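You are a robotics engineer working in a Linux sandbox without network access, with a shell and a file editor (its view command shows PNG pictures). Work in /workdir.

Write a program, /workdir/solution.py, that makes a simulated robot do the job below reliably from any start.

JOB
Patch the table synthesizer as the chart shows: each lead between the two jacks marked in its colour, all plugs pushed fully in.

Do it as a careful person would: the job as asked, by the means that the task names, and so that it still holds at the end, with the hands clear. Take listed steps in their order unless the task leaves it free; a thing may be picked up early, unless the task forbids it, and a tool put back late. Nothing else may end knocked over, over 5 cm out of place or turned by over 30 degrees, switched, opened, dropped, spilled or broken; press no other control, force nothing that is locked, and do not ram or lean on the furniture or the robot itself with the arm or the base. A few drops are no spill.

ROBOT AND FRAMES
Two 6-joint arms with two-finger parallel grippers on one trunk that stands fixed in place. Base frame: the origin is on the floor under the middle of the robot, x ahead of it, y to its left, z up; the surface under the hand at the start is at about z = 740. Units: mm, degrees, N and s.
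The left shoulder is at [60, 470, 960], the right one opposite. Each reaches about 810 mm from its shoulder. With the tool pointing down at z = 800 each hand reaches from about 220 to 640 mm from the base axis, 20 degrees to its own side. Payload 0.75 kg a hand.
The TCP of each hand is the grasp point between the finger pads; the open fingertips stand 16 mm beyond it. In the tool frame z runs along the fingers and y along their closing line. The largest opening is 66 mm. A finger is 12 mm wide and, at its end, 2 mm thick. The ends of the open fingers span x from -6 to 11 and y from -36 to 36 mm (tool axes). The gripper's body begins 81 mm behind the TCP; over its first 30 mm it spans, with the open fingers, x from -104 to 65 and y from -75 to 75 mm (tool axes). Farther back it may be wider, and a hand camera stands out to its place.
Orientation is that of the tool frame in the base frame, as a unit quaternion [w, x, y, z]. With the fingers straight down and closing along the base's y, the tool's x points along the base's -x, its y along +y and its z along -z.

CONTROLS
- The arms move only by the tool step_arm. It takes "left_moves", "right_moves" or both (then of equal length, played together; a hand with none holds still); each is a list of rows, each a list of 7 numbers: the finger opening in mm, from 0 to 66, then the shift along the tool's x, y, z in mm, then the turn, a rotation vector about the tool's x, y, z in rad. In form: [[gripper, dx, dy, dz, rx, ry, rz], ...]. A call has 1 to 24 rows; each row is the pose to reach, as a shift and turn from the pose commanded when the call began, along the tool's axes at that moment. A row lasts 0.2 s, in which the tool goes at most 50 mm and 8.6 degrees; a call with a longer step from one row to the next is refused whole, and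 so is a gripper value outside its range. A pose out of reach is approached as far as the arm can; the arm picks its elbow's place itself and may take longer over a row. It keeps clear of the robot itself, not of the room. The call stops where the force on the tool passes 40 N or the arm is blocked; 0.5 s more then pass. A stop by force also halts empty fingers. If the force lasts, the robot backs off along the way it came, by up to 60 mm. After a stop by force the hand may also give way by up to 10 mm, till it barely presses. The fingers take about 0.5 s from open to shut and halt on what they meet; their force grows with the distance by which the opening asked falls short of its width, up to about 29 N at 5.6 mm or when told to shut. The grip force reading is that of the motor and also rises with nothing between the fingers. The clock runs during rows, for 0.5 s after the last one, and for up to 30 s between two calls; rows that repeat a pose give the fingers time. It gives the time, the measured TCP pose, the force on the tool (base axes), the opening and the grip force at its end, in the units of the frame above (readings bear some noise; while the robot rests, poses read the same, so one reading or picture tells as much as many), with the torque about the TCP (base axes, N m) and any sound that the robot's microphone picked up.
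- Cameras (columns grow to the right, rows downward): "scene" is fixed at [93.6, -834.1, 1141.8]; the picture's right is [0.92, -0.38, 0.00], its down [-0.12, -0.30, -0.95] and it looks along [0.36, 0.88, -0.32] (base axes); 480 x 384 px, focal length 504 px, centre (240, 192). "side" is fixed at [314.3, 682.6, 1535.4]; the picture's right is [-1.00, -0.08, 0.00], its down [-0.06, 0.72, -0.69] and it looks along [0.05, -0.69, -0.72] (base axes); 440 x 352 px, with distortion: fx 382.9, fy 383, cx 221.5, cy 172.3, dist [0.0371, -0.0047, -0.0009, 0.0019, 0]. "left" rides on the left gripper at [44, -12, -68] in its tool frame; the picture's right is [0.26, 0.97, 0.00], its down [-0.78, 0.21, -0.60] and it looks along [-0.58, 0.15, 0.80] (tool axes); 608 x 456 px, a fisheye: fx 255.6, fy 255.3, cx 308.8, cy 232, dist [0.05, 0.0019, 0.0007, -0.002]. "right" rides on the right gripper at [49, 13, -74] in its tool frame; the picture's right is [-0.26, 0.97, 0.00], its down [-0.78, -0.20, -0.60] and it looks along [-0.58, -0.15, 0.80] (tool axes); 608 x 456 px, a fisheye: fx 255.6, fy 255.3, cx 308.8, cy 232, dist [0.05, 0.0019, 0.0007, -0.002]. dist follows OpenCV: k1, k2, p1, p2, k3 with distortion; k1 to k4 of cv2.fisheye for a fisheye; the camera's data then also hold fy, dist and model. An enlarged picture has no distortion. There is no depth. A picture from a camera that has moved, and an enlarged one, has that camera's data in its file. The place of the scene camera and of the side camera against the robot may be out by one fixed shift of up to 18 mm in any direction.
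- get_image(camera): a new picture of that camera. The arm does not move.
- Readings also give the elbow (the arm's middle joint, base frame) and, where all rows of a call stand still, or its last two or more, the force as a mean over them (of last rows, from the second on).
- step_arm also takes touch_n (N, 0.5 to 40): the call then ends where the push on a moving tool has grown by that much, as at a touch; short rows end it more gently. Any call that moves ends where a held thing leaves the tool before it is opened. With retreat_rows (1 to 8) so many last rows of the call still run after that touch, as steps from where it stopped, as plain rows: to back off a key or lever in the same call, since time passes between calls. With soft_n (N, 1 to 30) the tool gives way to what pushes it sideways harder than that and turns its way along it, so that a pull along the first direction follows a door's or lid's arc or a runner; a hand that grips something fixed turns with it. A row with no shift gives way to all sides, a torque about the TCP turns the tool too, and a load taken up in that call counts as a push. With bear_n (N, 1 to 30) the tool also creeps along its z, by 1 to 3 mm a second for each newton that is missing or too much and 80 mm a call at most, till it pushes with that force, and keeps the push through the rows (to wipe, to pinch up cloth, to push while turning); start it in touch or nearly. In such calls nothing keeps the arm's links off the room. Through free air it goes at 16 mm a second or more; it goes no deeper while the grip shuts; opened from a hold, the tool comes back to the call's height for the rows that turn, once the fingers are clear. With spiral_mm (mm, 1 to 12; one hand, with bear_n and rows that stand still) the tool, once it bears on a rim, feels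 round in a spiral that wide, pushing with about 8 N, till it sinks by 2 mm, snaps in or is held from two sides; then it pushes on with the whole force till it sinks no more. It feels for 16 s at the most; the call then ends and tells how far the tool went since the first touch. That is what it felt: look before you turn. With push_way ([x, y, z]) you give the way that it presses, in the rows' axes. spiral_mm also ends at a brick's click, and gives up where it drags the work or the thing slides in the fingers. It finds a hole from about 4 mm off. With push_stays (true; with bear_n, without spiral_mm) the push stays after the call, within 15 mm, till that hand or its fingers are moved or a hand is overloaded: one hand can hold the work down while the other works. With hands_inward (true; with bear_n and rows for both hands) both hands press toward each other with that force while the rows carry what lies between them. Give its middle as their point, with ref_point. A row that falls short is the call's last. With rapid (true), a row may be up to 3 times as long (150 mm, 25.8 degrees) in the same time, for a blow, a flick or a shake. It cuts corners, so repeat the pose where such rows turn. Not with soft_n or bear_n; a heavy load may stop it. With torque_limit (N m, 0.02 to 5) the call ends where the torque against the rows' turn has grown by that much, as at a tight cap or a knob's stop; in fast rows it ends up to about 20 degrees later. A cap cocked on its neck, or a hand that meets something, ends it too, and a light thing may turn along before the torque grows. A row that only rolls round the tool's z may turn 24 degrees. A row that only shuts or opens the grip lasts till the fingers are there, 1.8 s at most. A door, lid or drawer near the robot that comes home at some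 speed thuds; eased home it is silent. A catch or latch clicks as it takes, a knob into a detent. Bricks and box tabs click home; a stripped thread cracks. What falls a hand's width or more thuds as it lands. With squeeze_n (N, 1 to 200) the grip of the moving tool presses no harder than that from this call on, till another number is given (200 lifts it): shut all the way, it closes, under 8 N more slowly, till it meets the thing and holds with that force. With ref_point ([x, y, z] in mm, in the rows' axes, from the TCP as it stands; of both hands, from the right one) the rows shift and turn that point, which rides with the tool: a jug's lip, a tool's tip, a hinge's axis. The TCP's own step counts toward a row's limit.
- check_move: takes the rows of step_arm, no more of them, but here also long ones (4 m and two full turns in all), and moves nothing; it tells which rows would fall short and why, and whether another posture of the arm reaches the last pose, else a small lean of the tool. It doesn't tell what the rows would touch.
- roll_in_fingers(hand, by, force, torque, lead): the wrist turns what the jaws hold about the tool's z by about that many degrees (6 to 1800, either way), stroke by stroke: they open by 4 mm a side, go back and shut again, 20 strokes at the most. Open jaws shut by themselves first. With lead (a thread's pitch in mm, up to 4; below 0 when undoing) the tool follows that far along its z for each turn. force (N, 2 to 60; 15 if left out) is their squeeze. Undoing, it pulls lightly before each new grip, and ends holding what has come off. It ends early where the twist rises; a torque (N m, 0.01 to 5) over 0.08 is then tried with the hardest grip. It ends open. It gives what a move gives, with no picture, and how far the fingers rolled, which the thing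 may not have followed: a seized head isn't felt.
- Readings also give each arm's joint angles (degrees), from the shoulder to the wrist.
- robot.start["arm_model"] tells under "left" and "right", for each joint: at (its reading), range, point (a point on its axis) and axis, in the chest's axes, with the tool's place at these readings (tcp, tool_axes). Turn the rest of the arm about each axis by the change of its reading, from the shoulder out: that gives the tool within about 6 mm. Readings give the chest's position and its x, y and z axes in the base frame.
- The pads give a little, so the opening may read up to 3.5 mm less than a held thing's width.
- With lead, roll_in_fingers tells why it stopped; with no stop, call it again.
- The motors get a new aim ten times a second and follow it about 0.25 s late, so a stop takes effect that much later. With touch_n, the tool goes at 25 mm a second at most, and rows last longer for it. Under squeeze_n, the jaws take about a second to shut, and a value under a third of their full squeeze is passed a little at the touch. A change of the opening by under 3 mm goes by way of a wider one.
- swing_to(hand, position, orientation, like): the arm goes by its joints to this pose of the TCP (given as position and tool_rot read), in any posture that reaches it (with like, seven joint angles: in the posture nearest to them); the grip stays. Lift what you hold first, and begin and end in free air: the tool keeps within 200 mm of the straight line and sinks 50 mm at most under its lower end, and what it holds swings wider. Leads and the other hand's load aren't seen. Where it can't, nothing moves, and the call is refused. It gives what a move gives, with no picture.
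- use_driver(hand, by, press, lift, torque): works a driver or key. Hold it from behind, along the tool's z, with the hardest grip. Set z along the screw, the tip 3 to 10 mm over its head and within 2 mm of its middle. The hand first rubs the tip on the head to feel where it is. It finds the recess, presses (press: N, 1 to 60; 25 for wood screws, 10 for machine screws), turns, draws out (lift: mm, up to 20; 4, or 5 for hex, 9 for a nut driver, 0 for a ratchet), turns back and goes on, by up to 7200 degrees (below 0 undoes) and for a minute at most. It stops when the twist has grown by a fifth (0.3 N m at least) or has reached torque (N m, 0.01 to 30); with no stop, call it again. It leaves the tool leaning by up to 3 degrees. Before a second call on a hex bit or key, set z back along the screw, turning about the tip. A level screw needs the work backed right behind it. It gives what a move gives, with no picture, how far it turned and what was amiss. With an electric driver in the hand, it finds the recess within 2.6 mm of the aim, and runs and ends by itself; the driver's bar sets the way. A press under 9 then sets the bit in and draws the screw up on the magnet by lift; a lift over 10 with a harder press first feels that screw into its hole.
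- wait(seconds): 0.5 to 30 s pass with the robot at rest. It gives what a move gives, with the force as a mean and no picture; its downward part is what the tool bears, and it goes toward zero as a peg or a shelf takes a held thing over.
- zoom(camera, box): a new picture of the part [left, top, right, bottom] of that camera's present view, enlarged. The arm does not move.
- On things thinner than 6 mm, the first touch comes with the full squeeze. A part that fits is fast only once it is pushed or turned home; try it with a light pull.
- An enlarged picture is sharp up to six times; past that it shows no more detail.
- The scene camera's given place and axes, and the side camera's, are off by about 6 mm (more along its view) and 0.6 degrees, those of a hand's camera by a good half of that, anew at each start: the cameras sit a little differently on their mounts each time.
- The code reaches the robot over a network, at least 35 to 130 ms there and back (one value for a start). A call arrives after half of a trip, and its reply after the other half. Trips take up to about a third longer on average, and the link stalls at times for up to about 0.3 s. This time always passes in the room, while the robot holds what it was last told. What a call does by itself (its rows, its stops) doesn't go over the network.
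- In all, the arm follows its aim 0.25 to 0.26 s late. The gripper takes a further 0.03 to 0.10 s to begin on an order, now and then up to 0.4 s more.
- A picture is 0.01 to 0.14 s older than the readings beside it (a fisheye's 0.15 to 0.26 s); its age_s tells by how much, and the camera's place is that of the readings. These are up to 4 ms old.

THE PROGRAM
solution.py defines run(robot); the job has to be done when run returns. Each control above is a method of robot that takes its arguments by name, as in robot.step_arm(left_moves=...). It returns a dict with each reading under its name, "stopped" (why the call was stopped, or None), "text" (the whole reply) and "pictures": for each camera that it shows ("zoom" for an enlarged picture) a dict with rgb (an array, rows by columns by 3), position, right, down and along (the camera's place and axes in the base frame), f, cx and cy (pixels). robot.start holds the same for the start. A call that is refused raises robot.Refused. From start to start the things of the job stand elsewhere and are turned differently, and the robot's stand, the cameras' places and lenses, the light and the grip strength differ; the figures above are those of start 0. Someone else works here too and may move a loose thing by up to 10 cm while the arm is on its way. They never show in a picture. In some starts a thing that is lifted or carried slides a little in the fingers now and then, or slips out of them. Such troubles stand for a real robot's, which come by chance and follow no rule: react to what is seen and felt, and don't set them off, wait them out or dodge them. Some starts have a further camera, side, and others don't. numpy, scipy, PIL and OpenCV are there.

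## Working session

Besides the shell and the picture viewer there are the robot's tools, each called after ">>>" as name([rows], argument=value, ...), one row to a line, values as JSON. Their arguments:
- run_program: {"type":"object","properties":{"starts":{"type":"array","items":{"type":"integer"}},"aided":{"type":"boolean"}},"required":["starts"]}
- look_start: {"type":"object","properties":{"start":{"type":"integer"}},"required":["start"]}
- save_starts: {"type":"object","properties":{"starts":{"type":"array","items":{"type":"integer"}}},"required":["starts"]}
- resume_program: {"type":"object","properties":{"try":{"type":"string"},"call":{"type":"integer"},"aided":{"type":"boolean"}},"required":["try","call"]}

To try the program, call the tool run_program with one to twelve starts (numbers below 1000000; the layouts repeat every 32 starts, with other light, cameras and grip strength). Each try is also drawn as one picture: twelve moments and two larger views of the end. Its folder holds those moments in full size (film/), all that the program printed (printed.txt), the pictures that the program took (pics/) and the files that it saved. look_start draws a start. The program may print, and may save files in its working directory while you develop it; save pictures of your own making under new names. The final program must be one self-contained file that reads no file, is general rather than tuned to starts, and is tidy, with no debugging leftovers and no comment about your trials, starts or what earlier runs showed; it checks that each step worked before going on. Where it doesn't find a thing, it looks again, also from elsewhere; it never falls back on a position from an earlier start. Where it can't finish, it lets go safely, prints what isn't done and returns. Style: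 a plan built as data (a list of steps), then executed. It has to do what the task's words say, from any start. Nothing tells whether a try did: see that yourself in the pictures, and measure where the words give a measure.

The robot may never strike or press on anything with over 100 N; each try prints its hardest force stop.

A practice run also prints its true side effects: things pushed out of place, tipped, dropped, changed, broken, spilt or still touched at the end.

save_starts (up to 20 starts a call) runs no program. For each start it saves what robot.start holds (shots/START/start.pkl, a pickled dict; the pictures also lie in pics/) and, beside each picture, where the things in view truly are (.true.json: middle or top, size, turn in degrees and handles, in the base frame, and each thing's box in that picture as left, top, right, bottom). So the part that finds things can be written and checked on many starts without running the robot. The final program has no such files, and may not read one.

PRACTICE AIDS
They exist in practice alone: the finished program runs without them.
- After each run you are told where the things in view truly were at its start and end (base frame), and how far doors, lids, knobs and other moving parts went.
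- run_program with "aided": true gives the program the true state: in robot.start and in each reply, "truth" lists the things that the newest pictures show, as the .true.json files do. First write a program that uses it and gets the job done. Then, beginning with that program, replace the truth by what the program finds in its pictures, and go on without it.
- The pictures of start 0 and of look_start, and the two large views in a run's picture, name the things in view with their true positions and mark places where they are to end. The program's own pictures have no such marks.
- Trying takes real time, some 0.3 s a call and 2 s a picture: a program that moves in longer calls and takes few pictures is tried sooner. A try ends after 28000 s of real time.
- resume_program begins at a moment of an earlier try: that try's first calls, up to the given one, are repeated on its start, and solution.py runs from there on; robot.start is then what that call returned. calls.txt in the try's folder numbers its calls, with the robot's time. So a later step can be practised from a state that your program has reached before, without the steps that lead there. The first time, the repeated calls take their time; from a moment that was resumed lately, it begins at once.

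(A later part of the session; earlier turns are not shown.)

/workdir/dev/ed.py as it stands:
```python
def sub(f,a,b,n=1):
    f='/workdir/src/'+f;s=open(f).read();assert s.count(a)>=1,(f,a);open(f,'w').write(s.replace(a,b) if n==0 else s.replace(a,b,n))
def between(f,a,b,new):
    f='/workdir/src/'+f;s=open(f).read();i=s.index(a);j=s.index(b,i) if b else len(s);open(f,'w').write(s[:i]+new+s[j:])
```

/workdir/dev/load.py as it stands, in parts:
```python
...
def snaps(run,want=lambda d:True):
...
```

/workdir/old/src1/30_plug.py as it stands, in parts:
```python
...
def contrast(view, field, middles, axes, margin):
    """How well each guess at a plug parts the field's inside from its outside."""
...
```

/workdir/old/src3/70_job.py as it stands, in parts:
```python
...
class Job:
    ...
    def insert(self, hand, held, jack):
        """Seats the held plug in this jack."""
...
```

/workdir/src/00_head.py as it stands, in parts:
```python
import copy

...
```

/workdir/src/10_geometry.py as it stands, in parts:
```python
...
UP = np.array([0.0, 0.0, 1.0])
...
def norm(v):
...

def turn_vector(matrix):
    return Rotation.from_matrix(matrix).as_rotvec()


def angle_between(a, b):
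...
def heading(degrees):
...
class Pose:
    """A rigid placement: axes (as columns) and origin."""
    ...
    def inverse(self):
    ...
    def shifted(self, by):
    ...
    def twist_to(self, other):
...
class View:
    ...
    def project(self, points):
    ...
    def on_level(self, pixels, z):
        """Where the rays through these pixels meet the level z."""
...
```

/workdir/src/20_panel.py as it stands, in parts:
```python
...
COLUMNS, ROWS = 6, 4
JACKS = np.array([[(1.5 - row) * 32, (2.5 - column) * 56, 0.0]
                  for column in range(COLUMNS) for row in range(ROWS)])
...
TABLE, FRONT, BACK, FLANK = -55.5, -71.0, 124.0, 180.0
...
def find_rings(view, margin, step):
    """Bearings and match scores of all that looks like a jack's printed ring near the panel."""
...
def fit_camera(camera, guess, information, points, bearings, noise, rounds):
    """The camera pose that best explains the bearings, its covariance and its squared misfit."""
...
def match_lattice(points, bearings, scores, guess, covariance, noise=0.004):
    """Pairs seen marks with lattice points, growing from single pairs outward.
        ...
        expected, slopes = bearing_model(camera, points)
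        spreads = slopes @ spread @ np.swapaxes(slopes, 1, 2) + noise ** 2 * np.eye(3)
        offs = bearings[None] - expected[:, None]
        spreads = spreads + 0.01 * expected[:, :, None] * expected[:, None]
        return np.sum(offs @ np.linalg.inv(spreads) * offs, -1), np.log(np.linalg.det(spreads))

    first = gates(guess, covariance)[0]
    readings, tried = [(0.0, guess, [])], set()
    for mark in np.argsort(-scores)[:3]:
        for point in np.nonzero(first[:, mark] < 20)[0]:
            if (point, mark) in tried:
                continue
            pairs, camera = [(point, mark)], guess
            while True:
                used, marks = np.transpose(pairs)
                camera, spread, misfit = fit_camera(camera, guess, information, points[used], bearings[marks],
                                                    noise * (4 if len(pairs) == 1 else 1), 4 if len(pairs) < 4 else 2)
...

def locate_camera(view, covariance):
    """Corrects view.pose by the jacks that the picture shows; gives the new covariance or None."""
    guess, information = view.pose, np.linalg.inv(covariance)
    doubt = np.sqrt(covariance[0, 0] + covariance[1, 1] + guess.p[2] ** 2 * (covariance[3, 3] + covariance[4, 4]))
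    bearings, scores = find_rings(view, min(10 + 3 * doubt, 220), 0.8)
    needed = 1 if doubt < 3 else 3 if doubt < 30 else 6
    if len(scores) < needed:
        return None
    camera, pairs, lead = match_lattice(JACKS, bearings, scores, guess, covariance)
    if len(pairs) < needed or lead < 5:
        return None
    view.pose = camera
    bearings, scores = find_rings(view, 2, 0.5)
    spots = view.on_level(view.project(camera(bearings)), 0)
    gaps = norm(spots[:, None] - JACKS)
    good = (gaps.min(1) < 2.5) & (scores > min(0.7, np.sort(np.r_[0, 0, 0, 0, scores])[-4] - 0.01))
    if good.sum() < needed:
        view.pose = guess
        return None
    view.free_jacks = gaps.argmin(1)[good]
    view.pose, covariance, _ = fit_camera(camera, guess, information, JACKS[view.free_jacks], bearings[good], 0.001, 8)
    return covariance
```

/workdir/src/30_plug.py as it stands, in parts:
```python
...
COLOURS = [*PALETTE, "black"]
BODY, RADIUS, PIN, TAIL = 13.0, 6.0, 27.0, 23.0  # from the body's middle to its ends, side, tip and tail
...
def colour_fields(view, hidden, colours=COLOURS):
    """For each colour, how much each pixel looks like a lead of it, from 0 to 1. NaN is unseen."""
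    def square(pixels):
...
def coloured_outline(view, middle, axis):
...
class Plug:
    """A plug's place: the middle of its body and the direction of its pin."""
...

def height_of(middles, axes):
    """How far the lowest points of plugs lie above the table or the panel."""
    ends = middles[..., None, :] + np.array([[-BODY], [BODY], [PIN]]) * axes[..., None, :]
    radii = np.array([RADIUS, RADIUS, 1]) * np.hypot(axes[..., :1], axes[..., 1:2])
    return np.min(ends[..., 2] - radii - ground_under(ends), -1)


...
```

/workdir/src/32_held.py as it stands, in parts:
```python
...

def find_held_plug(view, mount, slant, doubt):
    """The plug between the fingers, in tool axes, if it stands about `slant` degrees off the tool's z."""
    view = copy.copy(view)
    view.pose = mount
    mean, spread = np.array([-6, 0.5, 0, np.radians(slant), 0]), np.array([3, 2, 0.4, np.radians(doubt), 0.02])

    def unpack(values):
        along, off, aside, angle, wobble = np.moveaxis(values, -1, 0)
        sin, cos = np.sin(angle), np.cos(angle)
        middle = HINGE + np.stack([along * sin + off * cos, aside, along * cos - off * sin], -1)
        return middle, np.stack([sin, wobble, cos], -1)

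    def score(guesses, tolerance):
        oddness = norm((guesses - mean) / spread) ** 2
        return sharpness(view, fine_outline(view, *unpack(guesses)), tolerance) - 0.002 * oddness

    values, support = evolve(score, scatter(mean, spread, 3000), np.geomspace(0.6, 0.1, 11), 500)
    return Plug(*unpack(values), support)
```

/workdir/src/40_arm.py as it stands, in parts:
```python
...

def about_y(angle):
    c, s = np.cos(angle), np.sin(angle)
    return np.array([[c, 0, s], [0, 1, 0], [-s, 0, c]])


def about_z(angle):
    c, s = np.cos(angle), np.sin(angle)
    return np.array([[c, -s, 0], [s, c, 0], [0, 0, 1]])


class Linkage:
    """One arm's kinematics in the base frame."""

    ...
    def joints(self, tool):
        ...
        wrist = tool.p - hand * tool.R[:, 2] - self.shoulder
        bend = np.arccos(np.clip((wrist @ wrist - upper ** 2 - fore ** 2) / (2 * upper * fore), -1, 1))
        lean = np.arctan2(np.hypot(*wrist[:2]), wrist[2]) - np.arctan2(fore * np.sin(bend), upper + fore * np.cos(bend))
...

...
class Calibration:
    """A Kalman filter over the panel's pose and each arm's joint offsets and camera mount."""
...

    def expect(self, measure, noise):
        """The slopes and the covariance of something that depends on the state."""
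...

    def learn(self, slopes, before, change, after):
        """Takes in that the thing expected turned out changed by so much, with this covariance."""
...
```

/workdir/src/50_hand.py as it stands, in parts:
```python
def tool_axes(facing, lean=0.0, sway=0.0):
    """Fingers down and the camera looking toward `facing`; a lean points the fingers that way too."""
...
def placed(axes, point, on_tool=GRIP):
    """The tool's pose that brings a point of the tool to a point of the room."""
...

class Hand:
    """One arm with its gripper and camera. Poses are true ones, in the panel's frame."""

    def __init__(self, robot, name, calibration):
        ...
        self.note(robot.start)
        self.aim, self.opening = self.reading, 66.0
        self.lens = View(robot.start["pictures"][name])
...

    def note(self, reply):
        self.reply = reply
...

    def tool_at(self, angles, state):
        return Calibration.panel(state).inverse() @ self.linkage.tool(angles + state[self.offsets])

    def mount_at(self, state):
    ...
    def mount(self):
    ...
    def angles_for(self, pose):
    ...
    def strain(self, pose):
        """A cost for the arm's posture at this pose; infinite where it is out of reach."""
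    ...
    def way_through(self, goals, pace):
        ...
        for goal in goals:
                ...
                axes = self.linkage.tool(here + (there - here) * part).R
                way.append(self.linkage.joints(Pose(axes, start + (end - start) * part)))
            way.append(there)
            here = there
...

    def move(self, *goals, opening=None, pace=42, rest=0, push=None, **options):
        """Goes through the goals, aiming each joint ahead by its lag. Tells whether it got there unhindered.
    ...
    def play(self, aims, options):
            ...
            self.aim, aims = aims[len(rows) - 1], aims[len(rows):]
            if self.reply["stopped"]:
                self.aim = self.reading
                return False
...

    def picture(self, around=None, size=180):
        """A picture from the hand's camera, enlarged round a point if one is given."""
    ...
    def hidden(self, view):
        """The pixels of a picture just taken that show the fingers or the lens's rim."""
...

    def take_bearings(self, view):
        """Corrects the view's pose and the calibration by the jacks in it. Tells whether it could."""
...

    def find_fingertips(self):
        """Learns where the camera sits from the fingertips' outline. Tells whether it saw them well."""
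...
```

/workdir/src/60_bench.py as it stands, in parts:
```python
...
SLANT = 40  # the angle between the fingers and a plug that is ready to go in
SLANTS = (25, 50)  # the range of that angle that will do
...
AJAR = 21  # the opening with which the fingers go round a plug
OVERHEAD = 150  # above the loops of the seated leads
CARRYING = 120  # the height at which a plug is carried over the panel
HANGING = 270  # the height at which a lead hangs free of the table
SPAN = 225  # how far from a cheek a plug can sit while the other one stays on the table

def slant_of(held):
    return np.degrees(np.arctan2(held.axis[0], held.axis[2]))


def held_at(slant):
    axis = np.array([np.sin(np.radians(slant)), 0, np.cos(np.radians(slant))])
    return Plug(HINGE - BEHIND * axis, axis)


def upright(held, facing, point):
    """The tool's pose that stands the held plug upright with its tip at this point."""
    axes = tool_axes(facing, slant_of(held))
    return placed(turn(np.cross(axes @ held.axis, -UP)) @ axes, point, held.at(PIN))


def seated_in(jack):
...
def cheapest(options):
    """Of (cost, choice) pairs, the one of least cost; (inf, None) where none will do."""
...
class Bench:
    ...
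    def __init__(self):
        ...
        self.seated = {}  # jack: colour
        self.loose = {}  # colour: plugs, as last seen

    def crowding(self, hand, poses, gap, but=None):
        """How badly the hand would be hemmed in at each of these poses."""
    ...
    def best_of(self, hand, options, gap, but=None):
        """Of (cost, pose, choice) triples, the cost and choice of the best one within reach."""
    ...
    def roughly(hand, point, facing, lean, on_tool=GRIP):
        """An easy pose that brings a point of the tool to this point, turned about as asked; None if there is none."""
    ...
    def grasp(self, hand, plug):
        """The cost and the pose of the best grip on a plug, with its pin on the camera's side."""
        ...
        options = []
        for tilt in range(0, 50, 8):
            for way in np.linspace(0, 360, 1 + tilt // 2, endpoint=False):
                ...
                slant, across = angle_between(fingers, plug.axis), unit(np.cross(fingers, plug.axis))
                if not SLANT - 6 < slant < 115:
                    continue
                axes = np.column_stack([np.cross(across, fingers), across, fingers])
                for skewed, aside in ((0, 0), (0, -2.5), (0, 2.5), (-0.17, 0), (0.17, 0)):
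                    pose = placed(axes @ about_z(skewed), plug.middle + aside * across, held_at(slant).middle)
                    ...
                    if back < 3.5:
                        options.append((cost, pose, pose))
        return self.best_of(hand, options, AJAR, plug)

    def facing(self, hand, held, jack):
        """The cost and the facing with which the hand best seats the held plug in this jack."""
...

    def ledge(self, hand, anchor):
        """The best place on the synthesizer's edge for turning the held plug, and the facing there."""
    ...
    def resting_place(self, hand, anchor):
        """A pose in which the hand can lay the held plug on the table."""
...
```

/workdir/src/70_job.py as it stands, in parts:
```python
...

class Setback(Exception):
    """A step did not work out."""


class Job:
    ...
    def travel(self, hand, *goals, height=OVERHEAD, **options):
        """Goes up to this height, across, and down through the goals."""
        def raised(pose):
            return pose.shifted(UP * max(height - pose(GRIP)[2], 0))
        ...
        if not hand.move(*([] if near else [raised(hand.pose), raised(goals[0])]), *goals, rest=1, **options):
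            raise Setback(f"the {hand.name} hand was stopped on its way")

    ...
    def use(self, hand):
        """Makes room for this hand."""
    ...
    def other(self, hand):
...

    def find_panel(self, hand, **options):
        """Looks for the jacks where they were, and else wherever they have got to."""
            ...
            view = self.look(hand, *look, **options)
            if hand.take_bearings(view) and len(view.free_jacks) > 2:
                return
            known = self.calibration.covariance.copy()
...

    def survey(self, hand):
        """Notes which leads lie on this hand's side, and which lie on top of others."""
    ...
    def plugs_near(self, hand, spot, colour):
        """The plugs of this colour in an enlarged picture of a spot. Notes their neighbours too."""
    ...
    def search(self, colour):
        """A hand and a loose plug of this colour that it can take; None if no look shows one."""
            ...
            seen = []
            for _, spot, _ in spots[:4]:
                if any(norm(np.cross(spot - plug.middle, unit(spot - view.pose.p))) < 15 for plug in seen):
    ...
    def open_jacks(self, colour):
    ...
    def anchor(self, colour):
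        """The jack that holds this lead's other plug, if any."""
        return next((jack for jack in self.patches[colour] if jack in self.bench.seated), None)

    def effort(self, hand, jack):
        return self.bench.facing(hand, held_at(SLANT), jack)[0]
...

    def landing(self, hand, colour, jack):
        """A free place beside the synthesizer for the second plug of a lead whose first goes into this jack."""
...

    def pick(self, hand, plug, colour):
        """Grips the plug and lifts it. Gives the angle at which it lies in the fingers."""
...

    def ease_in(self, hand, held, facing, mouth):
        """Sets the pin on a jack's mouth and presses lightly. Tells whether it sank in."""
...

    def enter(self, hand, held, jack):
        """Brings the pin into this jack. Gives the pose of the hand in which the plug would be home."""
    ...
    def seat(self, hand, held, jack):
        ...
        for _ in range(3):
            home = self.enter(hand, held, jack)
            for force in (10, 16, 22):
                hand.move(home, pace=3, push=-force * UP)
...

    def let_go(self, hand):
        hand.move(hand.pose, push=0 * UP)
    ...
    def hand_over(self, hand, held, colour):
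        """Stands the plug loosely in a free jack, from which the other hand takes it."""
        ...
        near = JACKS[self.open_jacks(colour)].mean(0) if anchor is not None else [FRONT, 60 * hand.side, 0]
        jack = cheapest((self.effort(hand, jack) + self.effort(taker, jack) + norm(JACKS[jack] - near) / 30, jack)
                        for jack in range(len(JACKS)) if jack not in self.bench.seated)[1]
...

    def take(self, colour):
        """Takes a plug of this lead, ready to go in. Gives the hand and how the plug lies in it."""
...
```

```bash
cd /workdir/dev && python3 - <<'E'
from ed import *
# ---- bearings: free jacks only, synth may shift
between('20_panel.py','def locate_camera(',None,'''def locate_camera(view, covariance, jacks):
    """Corrects view.pose by those of these jacks that the picture shows; gives the new covariance or None."""
    guess, information = view.pose, np.linalg.inv(covariance)
    doubt = np.sqrt(covariance[0, 0] + covariance[1, 1] + guess.p[2] ** 2 * (covariance[3, 3] + covariance[4, 4]))
    bearings, scores = find_rings(view, min(10 + 3 * doubt, 220), 0.8)
    needed = 1 if doubt < 3 else 3 if doubt < 30 else 6
    if len(scores) < needed:
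        return None
    camera, pairs, lead = match_lattice(jacks, bearings, scores, guess, covariance)
    if len(pairs) < needed or lead < 5:
        return None
    view.pose = camera
    bearings, scores = find_rings(view, 2, 0.5)
    gaps = norm(view.on_level(view.project(camera(bearings)), 0)[:, None] - jacks)
    scores = scores * (gaps.min(1) < 2.5)
    good = scores > np.clip(np.sort(np.r_[0, 0, 0, 0, scores])[-4] - 0.01, 0, 0.7)
    if good.sum() < needed:
        return None
    view.pose, covariance, _ = fit_camera(camera, guess, information, jacks[gaps.argmin(1)[good]], bearings[good], 0.001, 8)
    return covariance


''')
sub('20_panel.py','''    for mark in np.argsort(-scores)[:3]:''','''    for mark in np.argsort(-scores * (first.min(0) < 20))[:3]:''')
sub('40_arm.py','''(2 * upper * fore), -1, 1))''','''(2 * upper * fore), -1, 0.985))''')
sub('40_arm.py','''    def expect(self''','''    def allow_shift(self, distance):
        """Allows for the synthesizer having been pushed about this far."""
        self.covariance = self.covariance + np.diag(np.r_[distance, distance, 0, distance / 300, np.zeros(24)] ** 2)

    def expect(self''')
between('50_hand.py','    def take_bearings(','    def find_fingertips','''    def take_bearings(self, view, jacks, shifts):
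        """Corrects the view's pose and the calibration by these jacks. Tells whether it could.

        Of the distances by which the synthesizer may have shifted, it takes the first that suits the picture.
        """
        guess, known = view.pose, self.calibration.covariance
        for shift in shifts:
            self.calibration.allow_shift(shift)
            slopes, before = self.calibration.expect(
                lambda state: guess.twist_to(self.tool_at(self.angles, state) @ self.mount_at(state)),
                np.repeat([0.7, 0.003], 3))
            after = locate_camera(view, before, jacks)
            change = guess.twist_to(view.pose)
            if after is not None and change @ np.linalg.solve(before, change) < 14 + shift:
                self.calibration.learn(slopes, before, change, after)
                return True
            view.pose, self.calibration.covariance = guess, known
        return False

''')
sub('50_hand.py','''                way.append(self.linkage.joints(Pose(axes, start + (end - start) * part)))
''','''                angles = self.linkage.joints(Pose(axes, start + (end - start) * part))
                way.append(np.clip(angles, *(self.linkage.limits + [0.02, -0.02]).T))
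''')
sub('50_hand.py','''            if self.reply["stopped"]:
''','''            self.heard_pop |= "pop" in self.reply["text"]
            if self.reply["stopped"] or "out of reach" in self.reply["text"]:
''')
sub('50_hand.py','''self.aim, self.opening = self.reading, 66.0''','''self.aim, self.opening, self.heard_pop = self.reading, 66.0, False''')
# ---- held plug
between('32_held.py','def find_held_plug(','    def unpack','''def slant_of(held):
    return np.degrees(np.arctan2(held.axis[0], held.axis[2]))


def find_held_plug(view, mount, expected, doubt):
    """The plug between the fingers, in tool axes, if it lies within about `doubt` degrees of the one expected."""
    view = copy.copy(view)
    view.pose = mount
    slant = np.radians(slant_of(expected))
    off, _, along = (expected.middle - HINGE) @ about_y(slant)
    mean = np.array([along, off, 0, slant, 0])
    spread = np.array([min(0.3 * doubt, 5), min(0.2 * doubt, 2), 0.4, np.radians(doubt), 0.02])

''')
between('60_bench.py','def slant_of','def held_at','')
between('40_arm.py','def about_y','class Linkage','')
sub('10_geometry.py','def turn_vector','''def about_y(angle):
    c, s = np.cos(angle), np.sin(angle)
    return np.array([[c, 0, s], [0, 1, 0], [-s, 0, c]])


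def about_z(angle):
    c, s = np.cos(angle), np.sin(angle)
    return np.array([[c, -s, 0], [s, c, 0], [0, 0, 1]])


def turn_vector''')
sub('30_plug.py','def height_of','''def standing_in(view, field, jack, heights):
    """How well the field shows a plug standing in this jack, for each of these heights above home."""
    middles = JACKS[jack] + np.outer(heights + BODY, UP)
    return contrast(np.nan_to_num(field), coloured_outline(view, middles, 0 * middles - UP), 0.5)


def height_of''')
# ---- bench
sub('60_bench.py','''        self.loose = {}  # colour: plugs, as last seen
''','''        self.loose = {}  # colour: plugs, as last seen
        self.veer = 0  # degrees by which to change the usual approach to a jack
''')
sub('60_bench.py','for tilt in range(0, 50, 8):','for tilt in range(0, 66, 8):')
sub('60_bench.py','if not SLANT - 6 < slant < 115:','if not SLANT - 6 < slant < (115 if tilt < 50 else SLANTS[1]):')
sub('60_bench.py','''                for skewed, aside in''','''                roll = abs(hand.angles_for(Pose(axes, plug.middle))[5] - hand.angles[5])
                for skewed, aside in''')
sub('60_bench.py','options.append((cost, pose, pose))\n        return self.best_of(hand, options, AJAR, plug)','options.append((cost + roll / 2, pose, pose))\n        return self.best_of(hand, options, AJAR, plug)')
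between('60_bench.py','    def facing(','    def ledge','''    def facing(self, hand, held, jack, anchor=None):
        """The cost and the facing with which the hand best seats the held plug in this jack."""
        def cost(facing):
            behind = 0 if anchor is None else max(angle_between(heading(facing), JACKS[anchor] - JACKS[jack]) - 100, 0)
            return ((facing + (15 + self.veer) * hand.side) / 50) ** 2 + (behind / 50) ** 2

        bottom = JACKS[jack] - (PIN - BODY) * UP
        return self.best_of(hand, [(cost(facing), upright(held, facing, bottom), facing)
                                   for facing in range(-120, 121, 6)], AJAR - 3, seated_in(jack))

''')
# ---- job
sub('70_job.py','''

class Setback''','''INSPECTIONS = [(0, 70, 0, 20, 330), (0, 70, -20, 50, 330), (0, 70, -50, 25, 300), (0, 70, 30, 25, 300)]


class Setback''')
between('70_job.py','    def find_panel(','    def survey','''    def take_bearings(self, hand, view, shifts=(0.5, 12)):
        return hand.take_bearings(view, np.delete(JACKS, list(self.bench.seated), 0), shifts)

    def find_panel(self, hand, **options):
        """Looks for the jacks where they were, and else wherever they have got to."""
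        for look in ((-10, 20, -10, 20, 290), (-30, 120, -10, 10, 320), (30, -60, -20, 30, 320), (-90, 0, 0, 5, 300)):
            if self.take_bearings(hand, self.look(hand, *look, **options), (3, 12, 60)):
                return
        raise Setback("the synthesizer's jacks are not to be seen")

    def calibrate(self, hand):
        self.find_panel(hand, opening=50)
        fingers = bearings = 0
        for look in ((0, 30, 0, 20, 240), (0, 60, -60, 5, 200), (-10, 30, -25, 42, 150), (0, 70, 40, 15, 190)):
            bearings += self.take_bearings(hand, self.look(hand, *look, height=0))
            fingers = fingers or hand.find_fingertips()
        if not fingers or bearings < 2:
            raise Setback(f"the {hand.name} hand could not be measured against the panel")

''')
sub('70_job.py','''                hand.take_bearings(view)
            field''','''                self.take_bearings(hand, view)
            field''')
sub('70_job.py','''            for _, spot, _ in spots[:4]:''','''            for _, spot, _ in sorted(spots, key=lambda find: norm(find[1][:2] - expected) / 600 - find[0])[:4]:''')
between('70_job.py','    def effort(','    def landing','''    def effort(self, hand, jack, held=None):
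        return self.bench.facing(hand, held or held_at(SLANT), jack)[0]

    def jack_for(self, hand, colour, held=None):
        """The open jack of this colour that suits the hand best; None if the other hand had better do it."""
        jacks = self.open_jacks(colour)
        rival = min(self.effort(self.other(hand), jack) for jack in jacks)
        if len(jacks) == 2:
            jacks = [jack for jack in jacks if FLANK - JACKS[jack, 1] * hand.side < SPAN or rival > 25]
        options = [(self.effort(hand, jack, held), jack) for jack in jacks]
        return cheapest((cost - JACKS[jack] @ [0.13, 0.1 * hand.side, 0], jack) for cost, jack in options if cost < rival + 25)[1]

''')
between('70_job.py','    def pick(','    def ease_in','''    def sight(self, hand, plug, colour):
        """The plug as a new, enlarged picture shows it; None if it is not there."""
        return cheapest((norm(near.middle - plug.middle) - 40 * near.support, near)
                        for near in self.plugs_near(hand, plug.middle, colour))[1]

    def approach(self, hand, plug, colour):
        """Brings the open fingers just short of the plug. Gives the pose that grips it and the plug as seen from there."""
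        self.use(hand)
        for _ in range(5):
            pose = self.bench.grasp(hand, plug)[1]
            if pose is None:
                break
            standoff = pose.shifted(-32 * pose.R[:, 2])
            off = hand.pose.twist_to(standoff)
            if norm(off[:3]) < 12 and np.abs(hand.angles_for(standoff) - hand.angles).max() < 0.4:
                return pose, plug
            self.travel(hand, standoff.shifted(25 * UP), standoff, opening=32)
            plug = self.sight(hand, plug, colour)
            if plug is None:
                raise Setback("the plug is not where it was seen")
        raise Setback("the plug is out of reach")

    def straddle(self, hand, pose):
        hand.move(pose, pace=8, push=0 * UP)
        if norm(hand.pose(GRIP) - pose(GRIP)) > 1.5:
            hand.move(pose, pace=8, push=np.clip(pose(GRIP) - hand.pose(GRIP), -2, 2))

    def pick(self, hand, plug, colour):
        """Grips the plug and lifts it. Gives the angle at which it lies in the fingers."""
        pose, plug = self.approach(hand, plug, colour)
        hand.move(pose.shifted(-18 * pose.R[:, 2]), opening=AJAR, pace=12)
        self.straddle(hand, pose)
        for _ in range(2 if plug.axis[2] < -0.3 else 0):  # a plug on its tip slides when the hand meets its lead
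            now = self.sight(hand, plug, colour) or plug
            ray = now.middle - hand.pose(hand.mount.p)
            slide = now.middle - plug.middle - ray * (now.middle - plug.middle)[2] / ray[2]
            if not 2.5 < norm(slide) < 25:
                break
            pose, plug = pose.shifted(slide), Plug(plug.middle + slide, plug.axis)
            self.straddle(hand, pose)
        self.bench.loose.clear()
        self.grip(hand)
        hand.move(hand.pose.shifted(25 * UP - 10 * pose.R[:, 2]), pace=20)
        self.check_grip(hand)
        return angle_between(pose.R[:, 2], plug.axis)

    def pull_out(self, hand, jack, proud=0.0):
        """Draws out the plug that stands in this jack, so many mm short of home. Gives how it lies in the fingers."""
        facing = self.bench.facing(hand, held_at(SLANT), jack)[1]
        if facing is None:
            raise Setback("the jack is out of reach")
        pose = upright(held_at(SLANT), facing, JACKS[jack] + (BODY - PIN + proud) * UP)
        standoff = pose.shifted(-35 * pose.R[:, 2])
        self.use(hand)
        self.travel(hand, pose.shifted(-100 * pose.R[:, 2]), standoff, opening=AJAR)
        self.check_bearings(hand, standoff)
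        self.straddle(hand, pose)
        self.grip(hand)
        hand.move(hand.pose.shifted(40 * UP), pace=6, push=0 * UP)
        hand.heard_pop = False
        self.calibration.allow_shift(1.5)
        self.check_grip(hand)
        self.bench.seated.pop(jack, None)
        return self.held_plug(hand, held_at(SLANT))

    def grip(self, hand):
        hand.move(opening=0, squeeze_n=200)
        self.check_grip(hand)

    def check_grip(self, hand):
        if not hand.holds_plug():
            raise Setback(f"the fingers stand {hand.gap} mm apart, which is not a plug")

    def carry(self, hand, pose, anchor=None):
        """Takes the held plug to above this pose. It passes the anchor on the hand's side, lest the lead wind round it."""
        goals = [pose.shifted((CARRYING - pose(GRIP)[2]) * UP)]
        if anchor is not None:
            start, end = (np.array([hand.pose(GRIP), pose(GRIP)]) - JACKS[anchor]) * [1, 1, 0]
            gate = goals[0].shifted(50 * np.cross(UP, pose.R[:, 1]) - end)
            if (start @ pose.R[:, 1]) * (end @ pose.R[:, 1]) < 0 and np.isfinite(hand.strain(gate)):
                goals.insert(0, gate)
        self.travel(hand, *goals, height=CARRYING, pace=32)
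        self.check_grip(hand)
        self.check_bearings(hand, goals[-1])

    def hang_out(self, hand, x, y):
        """Lifts the lead by the held plug till it hangs free, and lands its other plug at this place."""
        here = hand.pose(GRIP)
        places = [(*here[:2], HANGING), (x, y, HANGING), (x, y, CARRYING + 10)]
        if here[1] * hand.side < FLANK - 100:
            places[:1] = [(*here[:2], CARRYING), (FRONT - 40, here[1], HANGING), (FRONT - 40, y, HANGING)]
        poses = [self.bench.roughly(hand, place, -20 * hand.side, SLANT) for place in places]
        for pose in poses:
            if pose is not None and not hand.move(pose, pace=30):
                raise Setback("the lead could not be lifted")

    def turn_plug(self, hand, anchor):
        """Loosens the grip and wipes the plug's tail over the synthesizer's edge, so that its pin swings down."""
        ledge = self.bench.ledge(hand, anchor)
        if ledge is None:
            raise Setback("the synthesizer's edge is out of reach")
        edge, facing = ledge

        def at(x, z):
            return placed(tool_axes(facing, 20), edge + x * heading(facing) + z * UP)

        self.carry(hand, at(-13, 35))
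        hand.move(at(-13, 35), pace=32)
        hand.move(at(-12, 12), squeeze_n=4, rest=1)
        hand.move(at(-11, -3), at(-9, -12), at(-7, -21), at(-4.5, -22), pace=6, push=0 * UP)
        hand.move(at(-16, -20), squeeze_n=200, pace=6)
        hand.move(at(-20, 50))

    def make_ready(self, hand, held, anchor):
        """Turns the held plug till it points the way to go in. Gives how it then lies in the fingers."""
        for _ in range(2):
            if slant_of(held) > SLANTS[1]:
                self.turn_plug(hand, anchor)
                held = self.held_plug(hand, held_at(SLANT))
        self.check_slant(held)
        return held

    def check_slant(self, held):
        if not SLANTS[0] - 5 < slant_of(held) < SLANTS[1] + 6:
            raise Setback("the plug lies askew in the fingers")

    def check_bearings(self, hand, pose):
        """Makes sure that the hand is at this pose, even if the synthesizer has been moved."""
        if not self.take_bearings(hand, hand.picture()):
            self.find_panel(hand)
            self.travel(hand, pose)

    def held_plug(self, hand, expected):
        """How the plug lies in the fingers. Where the picture is unclear, what was expected counts for more."""
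        self.check_grip(hand)
        view = hand.picture(hand.pose(HINGE), 170)
        held = find_held_plug(view, hand.mount, expected, 10)
        if held.support < 0.5:
            same, turned = find_held_plug(view, hand.mount, expected, 2), find_held_plug(view, hand.mount, held_at(70), 25)
            held = cheapest([(-held.support, held), (-same.support - 0.04, same), (0.08 - turned.support, turned)])[1]
        if held.support < 0.3:
            raise Setback("no plug shows between the fingers")
        return held

''')
between('70_job.py','    def enter(','    def let_go','''    def enter(self, hand, held, jack, anchor):
        """Brings the pin into this jack. Gives the pose of the hand in which the plug would be home."""
        facing = self.bench.facing(hand, held, jack, anchor)[1]
        if facing is None:
            raise Setback("the jack is out of reach")
        before = upright(held, facing, JACKS[jack] - 18 * heading(facing) + 32 * UP)
        self.carry(hand, before, anchor)
        for offset in [0, 0] + [heading(angle) for angle in (0, 120, 240)]:
            hand.move(before, pace=32)
            hand.move(upright(held, facing, JACKS[jack] + 8 * UP), pace=15, rest=1)
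            self.take_bearings(hand, hand.picture())
            held = self.held_plug(hand, held)
            self.check_slant(held)
            if self.ease_in(hand, held, facing, JACKS[jack] + offset):
                return upright(held, facing, JACKS[jack] + offset + (BODY - PIN) * UP)
            hand.move(hand.pose.shifted(15 * UP), pace=15, push=0 * UP)
            self.calibration.allow_shift(0.7)
        raise Setback("the pin would not enter its jack")

    def seat(self, hand, held, jack, colour):
        """Pushes the held plug into this jack till it snaps home, and lets go."""
        for _ in range(2):
            home = self.enter(hand, held, jack, self.anchor(colour))
            for force in (10, 16, 22):
                hand.move(home, pace=3, push=-force * UP)
                if "snap" in hand.reply["text"]:
                    self.bench.seated[jack] = colour
                    self.let_go(hand)
                    return
            hand.move(hand.pose.shifted(40 * UP), pace=8, push=0 * UP)
        raise Setback("the plug would not snap home")

''')
sub('70_job.py','home = self.enter(hand, held, jack)\n        hand.move(home.shifted(4','home = self.enter(hand, held, jack, anchor)\n        hand.move(home.shifted(4')
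sub('70_job.py','jack = cheapest((self.effort(hand, jack) + self.effort(taker, jack)','jack = cheapest((self.effort(hand, jack, held) + self.effort(taker, jack)')
between('70_job.py','    def take(self, colour)',None,'''    def hand_for(self, jack):
        return min(self.hands, key=lambda hand: self.effort(hand, jack) - hand.side * JACKS[jack, 1] / 5)

    def take(self, colour):
        """Takes a loose plug of this lead or, failing that, its seated one. Gives the hand and how the plug lies in it."""
        anchor, found = self.anchor(colour), self.search(colour)
        if found is None and anchor is None:
            raise Setback("no loose plug was found within reach")
        if found is None:
            hand = self.hand_for(anchor)
            return hand, self.pull_out(hand, anchor)
        hand, plug = found
        held = held_at(self.pick(hand, plug, colour))
        if slant_of(held) <= SLANTS[1]:
            held = self.held_plug(hand, held)
        return hand, self.make_ready(hand, held, anchor)

    def plug_in(self, colour):
        """Seats a plug of this lead."""
        hand, held = self.take(colour)
        if self.jack_for(hand, colour, held) is None:
            hand, held = self.hand_over(hand, held, colour)
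        jack = self.jack_for(hand, colour, held)
        if jack is None:
            raise Setback("the jack is out of reach")
        if self.anchor(colour) is None:
            self.whereabouts[colour] = self.landing(hand, colour, jack)
            self.hang_out(hand, *self.whereabouts[colour][:2])
            held = self.make_ready(hand, self.held_plug(hand, held), None)
        self.seat(hand, held, jack, colour)

    # ------------------------------------------------------------ the steps of the plan

    def patch(self, colour):
        """Seats both plugs of this lead."""
        for _ in range(3):
            if self.open_jacks(colour):
                self.plug_in(colour)
            if any(hand.heard_pop for hand in self.hands):
                self.inspect()
        if self.open_jacks(colour):
            raise Setback("one end is still loose")

    def heights_of_plugs(self, hand, jacks):
        """How far short of home the plugs in these jacks stand; None for those that are gone."""
        heights = np.arange(-1.5, 12, 0.5)
        fits, views = np.zeros((len(jacks), len(heights))), 0
        for look in INSPECTIONS:
            if self.take_bearings(hand, self.look(hand, *look, opening=66)):
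                view, views = hand.picture(np.array([0, look[1] * hand.side, BODY]), 200), views + 1
                self.take_bearings(hand, view)
                fields = colour_fields(view, hand.hidden(view))
                fits = np.maximum(fits, [standing_in(view, fields[self.bench.seated[jack]], jack, heights) for jack in jacks])
            home = fits[:, heights < 2.5].max(1)
            if np.all(home > np.maximum(fits.max(1) - 0.1, 0.25)):
                break
        if not views:
            raise Setback("the plugs could not be inspected")
        return [None if fit.max() < 0.15 else heights[fit.argmax()] * (fit.max() > there + 0.1) for fit, there in zip(fits, home)]

    def inspect(self):
        """Strikes off the plugs that have come out, and seats anew those that stand proud."""
        heights = {}
        for hand in (self.active, self.other(self.active)):
            jacks, hand.heard_pop = [jack for jack in self.bench.seated if JACKS[jack, 1] * hand.side > 0], False
            if jacks:
                heights.update(zip(jacks, self.heights_of_plugs(hand, jacks)))
        for jack, height in heights.items():
            if height != 0:
                colour, hand = self.bench.seated.pop(jack), self.hand_for(jack)
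                self.whereabouts[colour] = JACKS[jack]
                if height:
                    self.seat(hand, self.pull_out(hand, jack, height), jack, colour)

    def recover(self, colour):
        """Frees the working hand: lays down a plug that it holds and turns out of any lead that holds it."""
        hand = self.active
        if hand.holds_plug():
            hand.move(hand.pose.shifted(40 * UP), squeeze_n=200, pace=15)
            pose = self.bench.resting_place(hand, self.anchor(colour))
            if pose is not None and hand.move(raised(hand.pose, CARRYING), raised(pose, CARRYING), pace=32):
                hand.move(pose, pace=15, push=0 * UP)
        if hand.opening == 0:
            self.let_go(hand)
        clear = self.bench.roughly(hand, raised(hand.pose, OVERHEAD)(GRIP), -(15 + self.bench.veer) * hand.side, 10)
        if clear is not None:
            hand.move(raised(hand.pose, CARRYING))
            hand.move(clear)

    def order(self):
        """The colours: leads that lie on top before those below, and far jacks before those in front of them."""
        def cost(colour):
            jacks, others = self.patches[colour], [other for other in left if other != colour]
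            covered = sum((colour, other) in self.crossings for other in others)
            behind = sum(jack - 1 in self.patches[other] for jack in jacks if jack % ROWS for other in others)
            return covered, behind, -JACKS[list(jacks)].mean(0) @ heading(37)

        left, ordered = list(self.patches), []
        while left:
            ordered.append(min(left, key=cost))
            left.remove(ordered[-1])
        return ordered


''')
between('70_job.py','''        def raised(pose):''','''            raise Setback(f"the {hand.name} hand was stopped''','''        near = norm((hand.pose.p - goals[0].p)[:2]) < 40 and abs(hand.angles_for(goals[0])[5] - hand.angles[5]) < 1.5
        if not hand.move(*([] if near else [raised(hand.pose, height), raised(goals[0], height)]), *goals, rest=1, **options):
''')
sub('70_job.py','for jack in self.patches[colour] if jack in self.bench.seated), None)','for jack in self.patches.get(colour, ()) if jack in self.bench.seated), None)')
sub('50_hand.py','class Hand:','''def raised(pose, height):
    return pose.shifted(UP * max(height - pose(GRIP)[2], 0))


class Hand:''')
sub('50_hand.py','    def tool_at(','''    def holds_plug(self):
        return self.opening == 0 and 9 < self.gap < 12.8

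    def tool_at(''')
open('/workdir/src/80_run.py','w').write('''# ---------------------------------------------------------------- the plan

VEERS = (0, 0, 45, -45)  # one for each try at a step
ROUNDS = 3
TIME_LIMIT = 2400  # seconds after which no further try begins


def execute(robot, job, plan):
    """Carries out the steps, each a function and its arguments. Tells whether all of them worked."""
    worked = []
    for step, *arguments in plan:
        for job.bench.veer in VEERS:
            if job.active.reply["clock"] > TIME_LIMIT and step != job.park:
                return False
            try:
                worked.append(step(*arguments))
                break
            except (Setback, robot.Refused) as setback:
                print(step.__name__, *arguments, "-", setback)
                with contextlib.suppress(robot.Refused):
                    job.recover(arguments[0] if step == job.patch else None)
    return len(worked) == len(plan)


def run(robot):
    job = Job(robot)
    preparation = [(step, hand) for hand in job.hands for step in (job.calibrate, job.survey)] + [(job.read_chart,)]
    if execute(robot, job, preparation):
        patching = [(job.patch, colour) for colour in job.order()] + [(job.inspect,)]
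        for _ in range(ROUNDS):
            if any(job.open_jacks(colour) for colour in COLOURS):
                execute(robot, job, patching)
    execute(robot, job, [(job.park, hand) for hand in job.hands])
    undone = [colour for colour in COLOURS if not job.patches or job.open_jacks(colour)]
    print("Not patched: " + ", ".join(undone) if undone else "All leads are patched.")
''')
sub('50_hand.py','    def note(','''    def __str__(self):
        return self.name

    def note(''')
sub('00_head.py','import copy','import contextlib\nimport copy')
E
python3 -c "
import pickle;s=pickle.load(open('/workdir/shots/2/start.pkl','rb'));print(s.keys())"; python3 -c "from load import *"
```

```text
dict_keys(['stopped', 'text', 'clock', 'left_position', 'left_tool_rot', 'left_wrist_force', 'left_ft_torque', 'left_finger_gap', 'left_finger_force', 'left_joint angles', 'left_elbow', 'right_position', 'right_tool_rot', 'right_wrist_force', 'right_ft_torque', 'right_finger_gap', 'right_finger_force', 'right_joint angles', 'right_elbow', 'chest position', 'chest axes', 'pictures', 'arm_model'])
```

```bash
cd /workdir/dev && cat > t_replay.py <<'E'
from load import *
import re
run=sys.argv[1];s=int(run.split('start')[1]);log=open(f'../runs/{run}/log.txt').read()
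class R: start=pickle.load(open(f'/workdir/shots/{s}/start.pkl','rb'))
job=Job(R);H={h.name:h for h in job.hands}
ns={int(m[1]) for m in re.finditer(r'^\[(\d+) [^\n]*bearings',log,re.M)}
ev=[(int(m[1]),int(m[2]),1) for m in re.finditer(r'^\[(\d+) [^\n]*<< seat .*, (\d+)\] ->',log,re.M)]+[(int(m[1]),int(m[2]),0) for m in re.finditer(r'^\[(\d+) [^\n]*<< pull_out \[., (\d+)',log,re.M)]
ev.sort();used=[];_a=Calibration.allow_shift
def a(s,d): used.append(d);_a(s,d)
Calibration.allow_shift=a
errs=[];p0=None
for v in snaps(run,lambda d:d['n'] in ns or d['by']=='find_fingertips'):
    h=H[v.hand];h.gap=v.gap
    while ev and ev[0][0]<v.n:
        _,j,k=ev.pop(0)
        if k: job.bench.seated[j]='x'
        else: job.bench.seated.pop(j,None)
    if v.fisheye: h.angles=h.linkage.joints(v.told@h.told_mount.inverse())
    v.pose=h.pose@h.mount
    if v.by=='find_fingertips': h.picture=lambda *a:v;h.find_fingertips();continue
    g=v.pose;used.clear();t=time.time();ok=job.take_bearings(h,v);e=g.twist_to(v.pose)
    st=job.calibration.state
    if v.n>36 and ok and len(used)==1: errs.append(e)
    if not ok or len(used)>1 or norm(e[:2])>1.5 and v.n>36: print(v.n,v.hand[0],v.by,ok,used,e[:3].round(1),np.degrees(e[3:]).round(1),'panel',st[:3].round(1),np.degrees(st[3]).round(2),'%.1fs'%(time.time()-t))
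print('rms',np.sqrt(np.mean(np.square(errs),0))*[1,1,1,57,57,57],len(errs),'panel',st[:3].round(1),np.degrees(st[3]).round(2))
E
(python3 t_replay.py 016_start2 > /tmp/a; python3 t_replay.py 016_start29 >> /tmp/a) & (python3 t_replay.py 016_start19 > /tmp/b;python3 t_replay.py 016_start14 >> /tmp/b); wait; cat /tmp/a /tmp/b
```

```text
352 r check_bearings False [0.5, 12] [0. 0. 0.] [0. 0. 0.] panel [446.4   3.9 795.5] 5.08 0.0s
354 r enter False [0.5, 12] [0. 0. 0.] [0. 0. 0.] panel [446.4   3.9 795.5] 5.08 0.1s
364 r enter False [0.5, 12] [0. 0. 0.] [0. 0. 0.] panel [446.4   3.9 795.5] 5.08 0.1s
374 r enter False [0.5, 12] [0. 0. 0.] [0. 0. 0.] panel [446.4   3.9 795.5] 5.08 0.1s
384 r enter False [0.5, 12] [0. 0. 0.] [0. 0. 0.] panel [446.4   3.9 795.5] 5.08 0.1s
394 r enter False [0.5, 12] [0. 0. 0.] [0. 0. 0.] panel [446.4   3.9 795.5] 5.08 0.1s
432 r check_bearings False [0.5, 12] [0. 0. 0.] [0. 0. 0.] panel [446.4   3.9 795.5] 5.08 0.0s
434 r enter False [0.5, 12] [0. 0. 0.] [0. 0. 0.] panel [446.4   3.9 795.5] 5.08 0.1s
444 r enter False [0.5, 12] [0. 0. 0.] [0. 0. 0.] panel [446.4   3.9 795.5] 5.08 0.1s
454 r enter False [0.5, 12] [0. 0. 0.] [0. 0. 0.] panel [446.4   3.9 795.5] 5.08 0.0s
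464 r enter False [0.5, 12] [0. 0. 0.] [0. 0. 0.] panel [446.4   3.9 795.5] 5.08 0.0s
474 r enter False [0.5, 12] [0. 0. 0.] [0. 0. 0.] panel [446.4   3.9 795.5] 5.08 0.1s
503 r check_bearings False [0.5, 12] [0. 0. 0.] [0. 0. 0.] panel [446.4   3.9 795.5] 5.08 0.0s
505 r look True [0.5, 12] [ 9.3 -1.1 -0.4] [-0.1 -0.   1.8] panel [438.8  -0.2 795.6] 3.31 0.1s
519 r check_bearings True [0.5] [ 0.8 -1.4  0.1] [-0. -0.  0.] panel [438.2   0.9 795.6] 3.32 0.0s
rms [0.33 0.34 0.26 0.04 0.05 0.07] 79 panel [438.4   0.5 795.3] 3.31
94 r check_bearings False [0.5, 12] [0. 0. 0.] [0. 0. 0.] panel [471.1 -81.6 797. ] 4.98 0.0s
120 l check_bearings True [0.5] [ 1.8 -0.5  0.2] [-0. -0.  0.] panel [470.3 -81.1 797.3] 5.06 0.0s
386 r check_bearings True [0.5] [ 1.2 -0.9  0.2] [-0.1 -0.1 -0.1] panel [470.5 -81.  797.2] 5.11 0.0s
644 r check_bearings False [0.5, 12] [0. 0. 0.] [0. 0. 0.] panel [470.7 -81.3 797.4] 5.17 0.0s
rms [0.51 0.39 0.52 0.07 0.06 0.09] 61 panel [470.3 -80.9 797.3] 5.03
387 r check_bearings False [0.5, 12] [0. 0. 0.] [0. 0. 0.] panel [400.9   4.3 795.1] 7.93 0.0s
389 r enter True [0.5] [3.  0.4 0.2] [ 0.  -0.1  0.3] panel [399.8   3.9 795.1] 7.74 0.0s
677 r check_bearings True [0.5] [2.1 0.4 0. ] [-0.1 -0.1  0.3] panel [398.6   3.3 795.4] 7.22 0.0s
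890 l check_bearings True [0.5] [ 1.2 -1.1  0.4] [-0.1 -0.   0.1] panel [397.3   3.7 795.5] 6.76 0.0s
rms [0.58 0.36 0.27 0.06 0.04 0.08] 88 panel [397.9   2.8 795.6] 6.74
501 l check_bearings False [0.5, 12] [0. 0. 0.] [0. 0. 0.] panel [374.2  13.6 794.5] -2.54 0.0s
rms [0.35 0.34 0.33 0.06 0.06 0.06] 64 panel [374.3  12.6 795. ] -2.45
```

```bash
cd /workdir/dev && python3 show.py 016_start2 352 354 016_start19 387 016_start29 94
```

```text
(no output)
```

View /workdir/view/a.png

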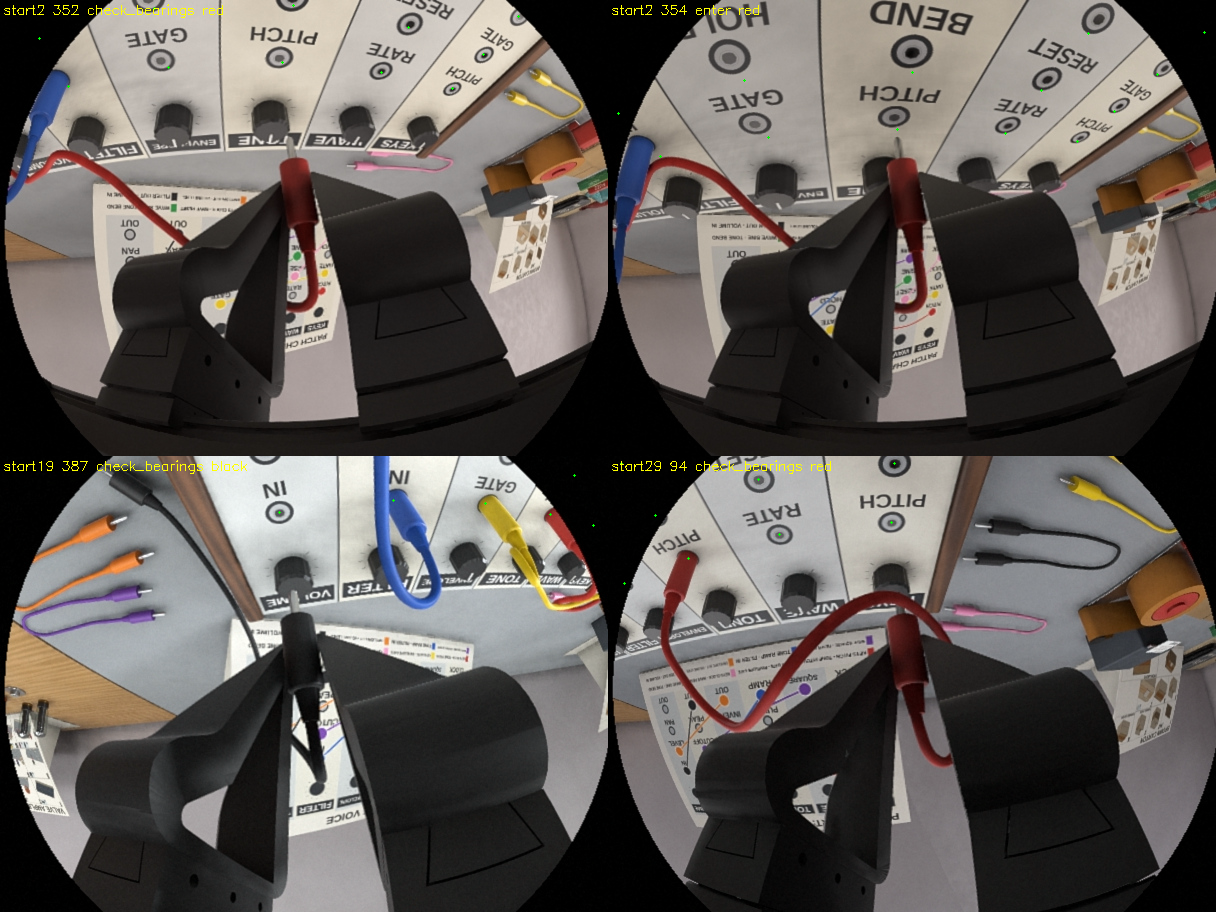

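```bash
cd /workdir/dev && sed 's/^errs=\[\];p0=None/errs=[];DBG=list(map(int,sys.argv[2:]));_m=match_lattice;_l=locate_camera\ndef match_lattice(p,b,s,g,c):\n    r=_m(p,b,s,g,c)\n    if v.n in DBG: print("  marks",[(tuple(x[:2].round().astype(int).tolist()),round(float(y),2)) for x,y in zip(v.on_level(v.project(g(b)),0),s)],"pairs",len(r[1]),"lead",r[2])\n    return r\ndef locate_camera(v,c,j):\n    g=v.pose;r=_l(v,c,j);e=g.twist_to(v.pose)\n    if v.n in DBG: print("  loc",r is not None,e,e@np.linalg.solve(c,e))\n    return r/' t_replay.py > t_replay2.py; python3 t_replay2.py 016_start2 352 354 | head -12; python3 t_replay2.py 016_start29 94 | head -5
```

```text
352 r check_bearings False [0.5, 12] [0. 0. 0.] [0. 0. 0.] panel [446.4   3.9 795.5] 5.08 0.0s
354 r enter False [0.5, 12] [0. 0. 0.] [0. 0. 0.] panel [446.4   3.9 795.5] 5.08 0.1s
364 r enter False [0.5, 12] [0. 0. 0.] [0. 0. 0.] panel [446.4   3.9 795.5] 5.08 0.1s
374 r enter False [0.5, 12] [0. 0. 0.] [0. 0. 0.] panel [446.4   3.9 795.5] 5.08 0.1s
384 r enter False [0.5, 12] [0. 0. 0.] [0. 0. 0.] panel [446.4   3.9 795.5] 5.08 0.1s
394 r enter False [0.5, 12] [0. 0. 0.] [0. 0. 0.] panel [446.4   3.9 795.5] 5.08 0.1s
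432 r check_bearings False [0.5, 12] [0. 0. 0.] [0. 0. 0.] panel [446.4   3.9 795.5] 5.08 0.0s
434 r enter False [0.5, 12] [0. 0. 0.] [0. 0. 0.] panel [446.4   3.9 795.5] 5.08 0.1s
444 r enter False [0.5, 12] [0. 0. 0.] [0. 0. 0.] panel [446.4   3.9 795.5] 5.08 0.1s
454 r enter False [0.5, 12] [0. 0. 0.] [0. 0. 0.] panel [446.4   3.9 795.5] 5.08 0.1s
464 r enter False [0.5, 12] [0. 0. 0.] [0. 0. 0.] panel [446.4   3.9 795.5] 5.08 0.0s
474 r enter False [0.5, 12] [0. 0. 0.] [0. 0. 0.] panel [446.4   3.9 795.5] 5.08 0.1s
94 r check_bearings False [0.5, 12] [0. 0. 0.] [0. 0. 0.] panel [471.1 -81.6 797. ] 4.98 0.0s
120 l check_bearings True [0.5] [ 1.8 -0.5  0.2] [-0. -0.  0.] panel [470.3 -81.1 797.3] 5.06 0.0s
386 r check_bearings True [0.5] [ 1.2 -0.9  0.2] [-0.1 -0.1 -0.1] panel [470.5 -81.  797.2] 5.11 0.0s
644 r check_bearings False [0.5, 12] [0. 0. 0.] [0. 0. 0.] panel [470.7 -81.3 797.4] 5.17 0.0s
rms [0.51 0.39 0.52 0.07 0.06 0.09] 61 panel [470.3 -80.9 797.3] 5.03
```

```bash
cd /workdir/dev && sed -i 's/^for v in snaps/import load;load.match_lattice=match_lattice;load.locate_camera=locate_camera\nfor v in snaps/' t_replay2.py; python3 t_replay2.py 016_start2 352 354 | head -10; python3 t_replay2.py 016_start29 94 | head -5
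```

```text
  marks [((10, 82), 0.75), ((12, 138), 0.79), ((39, -31), 0.8), ((40, 25), 0.8), ((42, 81), 0.78), ((44, 137), 0.82)] pairs 4 lead 19.277259544657277
  loc True [ 4.23  1.53  0.71 -0.   -0.01  0.01] 25.248478911490796
  marks [((10, 82), 0.75), ((12, 138), 0.79), ((39, -31), 0.8), ((40, 25), 0.81), ((42, 81), 0.78), ((44, 137), 0.82)] pairs 6 lead 3.3275426461755444
  loc False [0. 0. 0. 0. 0. 0.] 0.0
352 r check_bearings False [0.5, 12] [0. 0. 0.] [0. 0. 0.] panel [446.4   3.9 795.5] 5.08 0.1s
  marks [((6, -30), 0.76), ((8, 25), 0.74), ((10, 81), 0.74), ((11, 137), 0.79), ((38, -31), 0.76), ((40, 24), 0.79), ((41, 80), 0.78), ((43, 136), 0.82)] pairs 4 lead 14.736091532934154
  loc True [ 4.61  1.55  0.95 -0.   -0.01  0.01] 27.128663402017157
  marks [((6, -30), 0.77), ((8, 25), 0.75), ((10, 81), 0.75), ((11, 137), 0.79), ((38, -32), 0.77), ((40, 24), 0.8), ((41, 80), 0.78), ((43, 136), 0.81), ((77, 21), 0.55)] pairs 8 lead 3.0941270276402832
  loc False [0. 0. 0. 0. 0. 0.] 0.0
354 r enter False [0.5, 12] [0. 0. 0.] [0. 0. 0.] panel [446.4   3.9 795.5] 5.08 0.1s
  marks [((13, 84), 0.85), ((43, 84), 0.88), ((43, 138), 0.86), ((44, 30), 0.66)] pairs 3 lead 24.6019971874039
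  loc True [ 1.07  1.19  3.83  0.   -0.01 -0.  ] 23.03862268040412
  marks [((13, 84), 0.85), ((41, 194), 0.57), ((43, 84), 0.87), ((43, 138), 0.87), ((44, 30), 0.66), ((66, 194), 0.56)] pairs 3 lead 0.25061785772524203
  loc False [0. 0. 0. 0. 0. 0.] 0.0
94 r check_bearings False [0.5, 12] [0. 0. 0.] [0. 0. 0.] panel [471.1 -81.6 797. ] 4.98 0.0s
```

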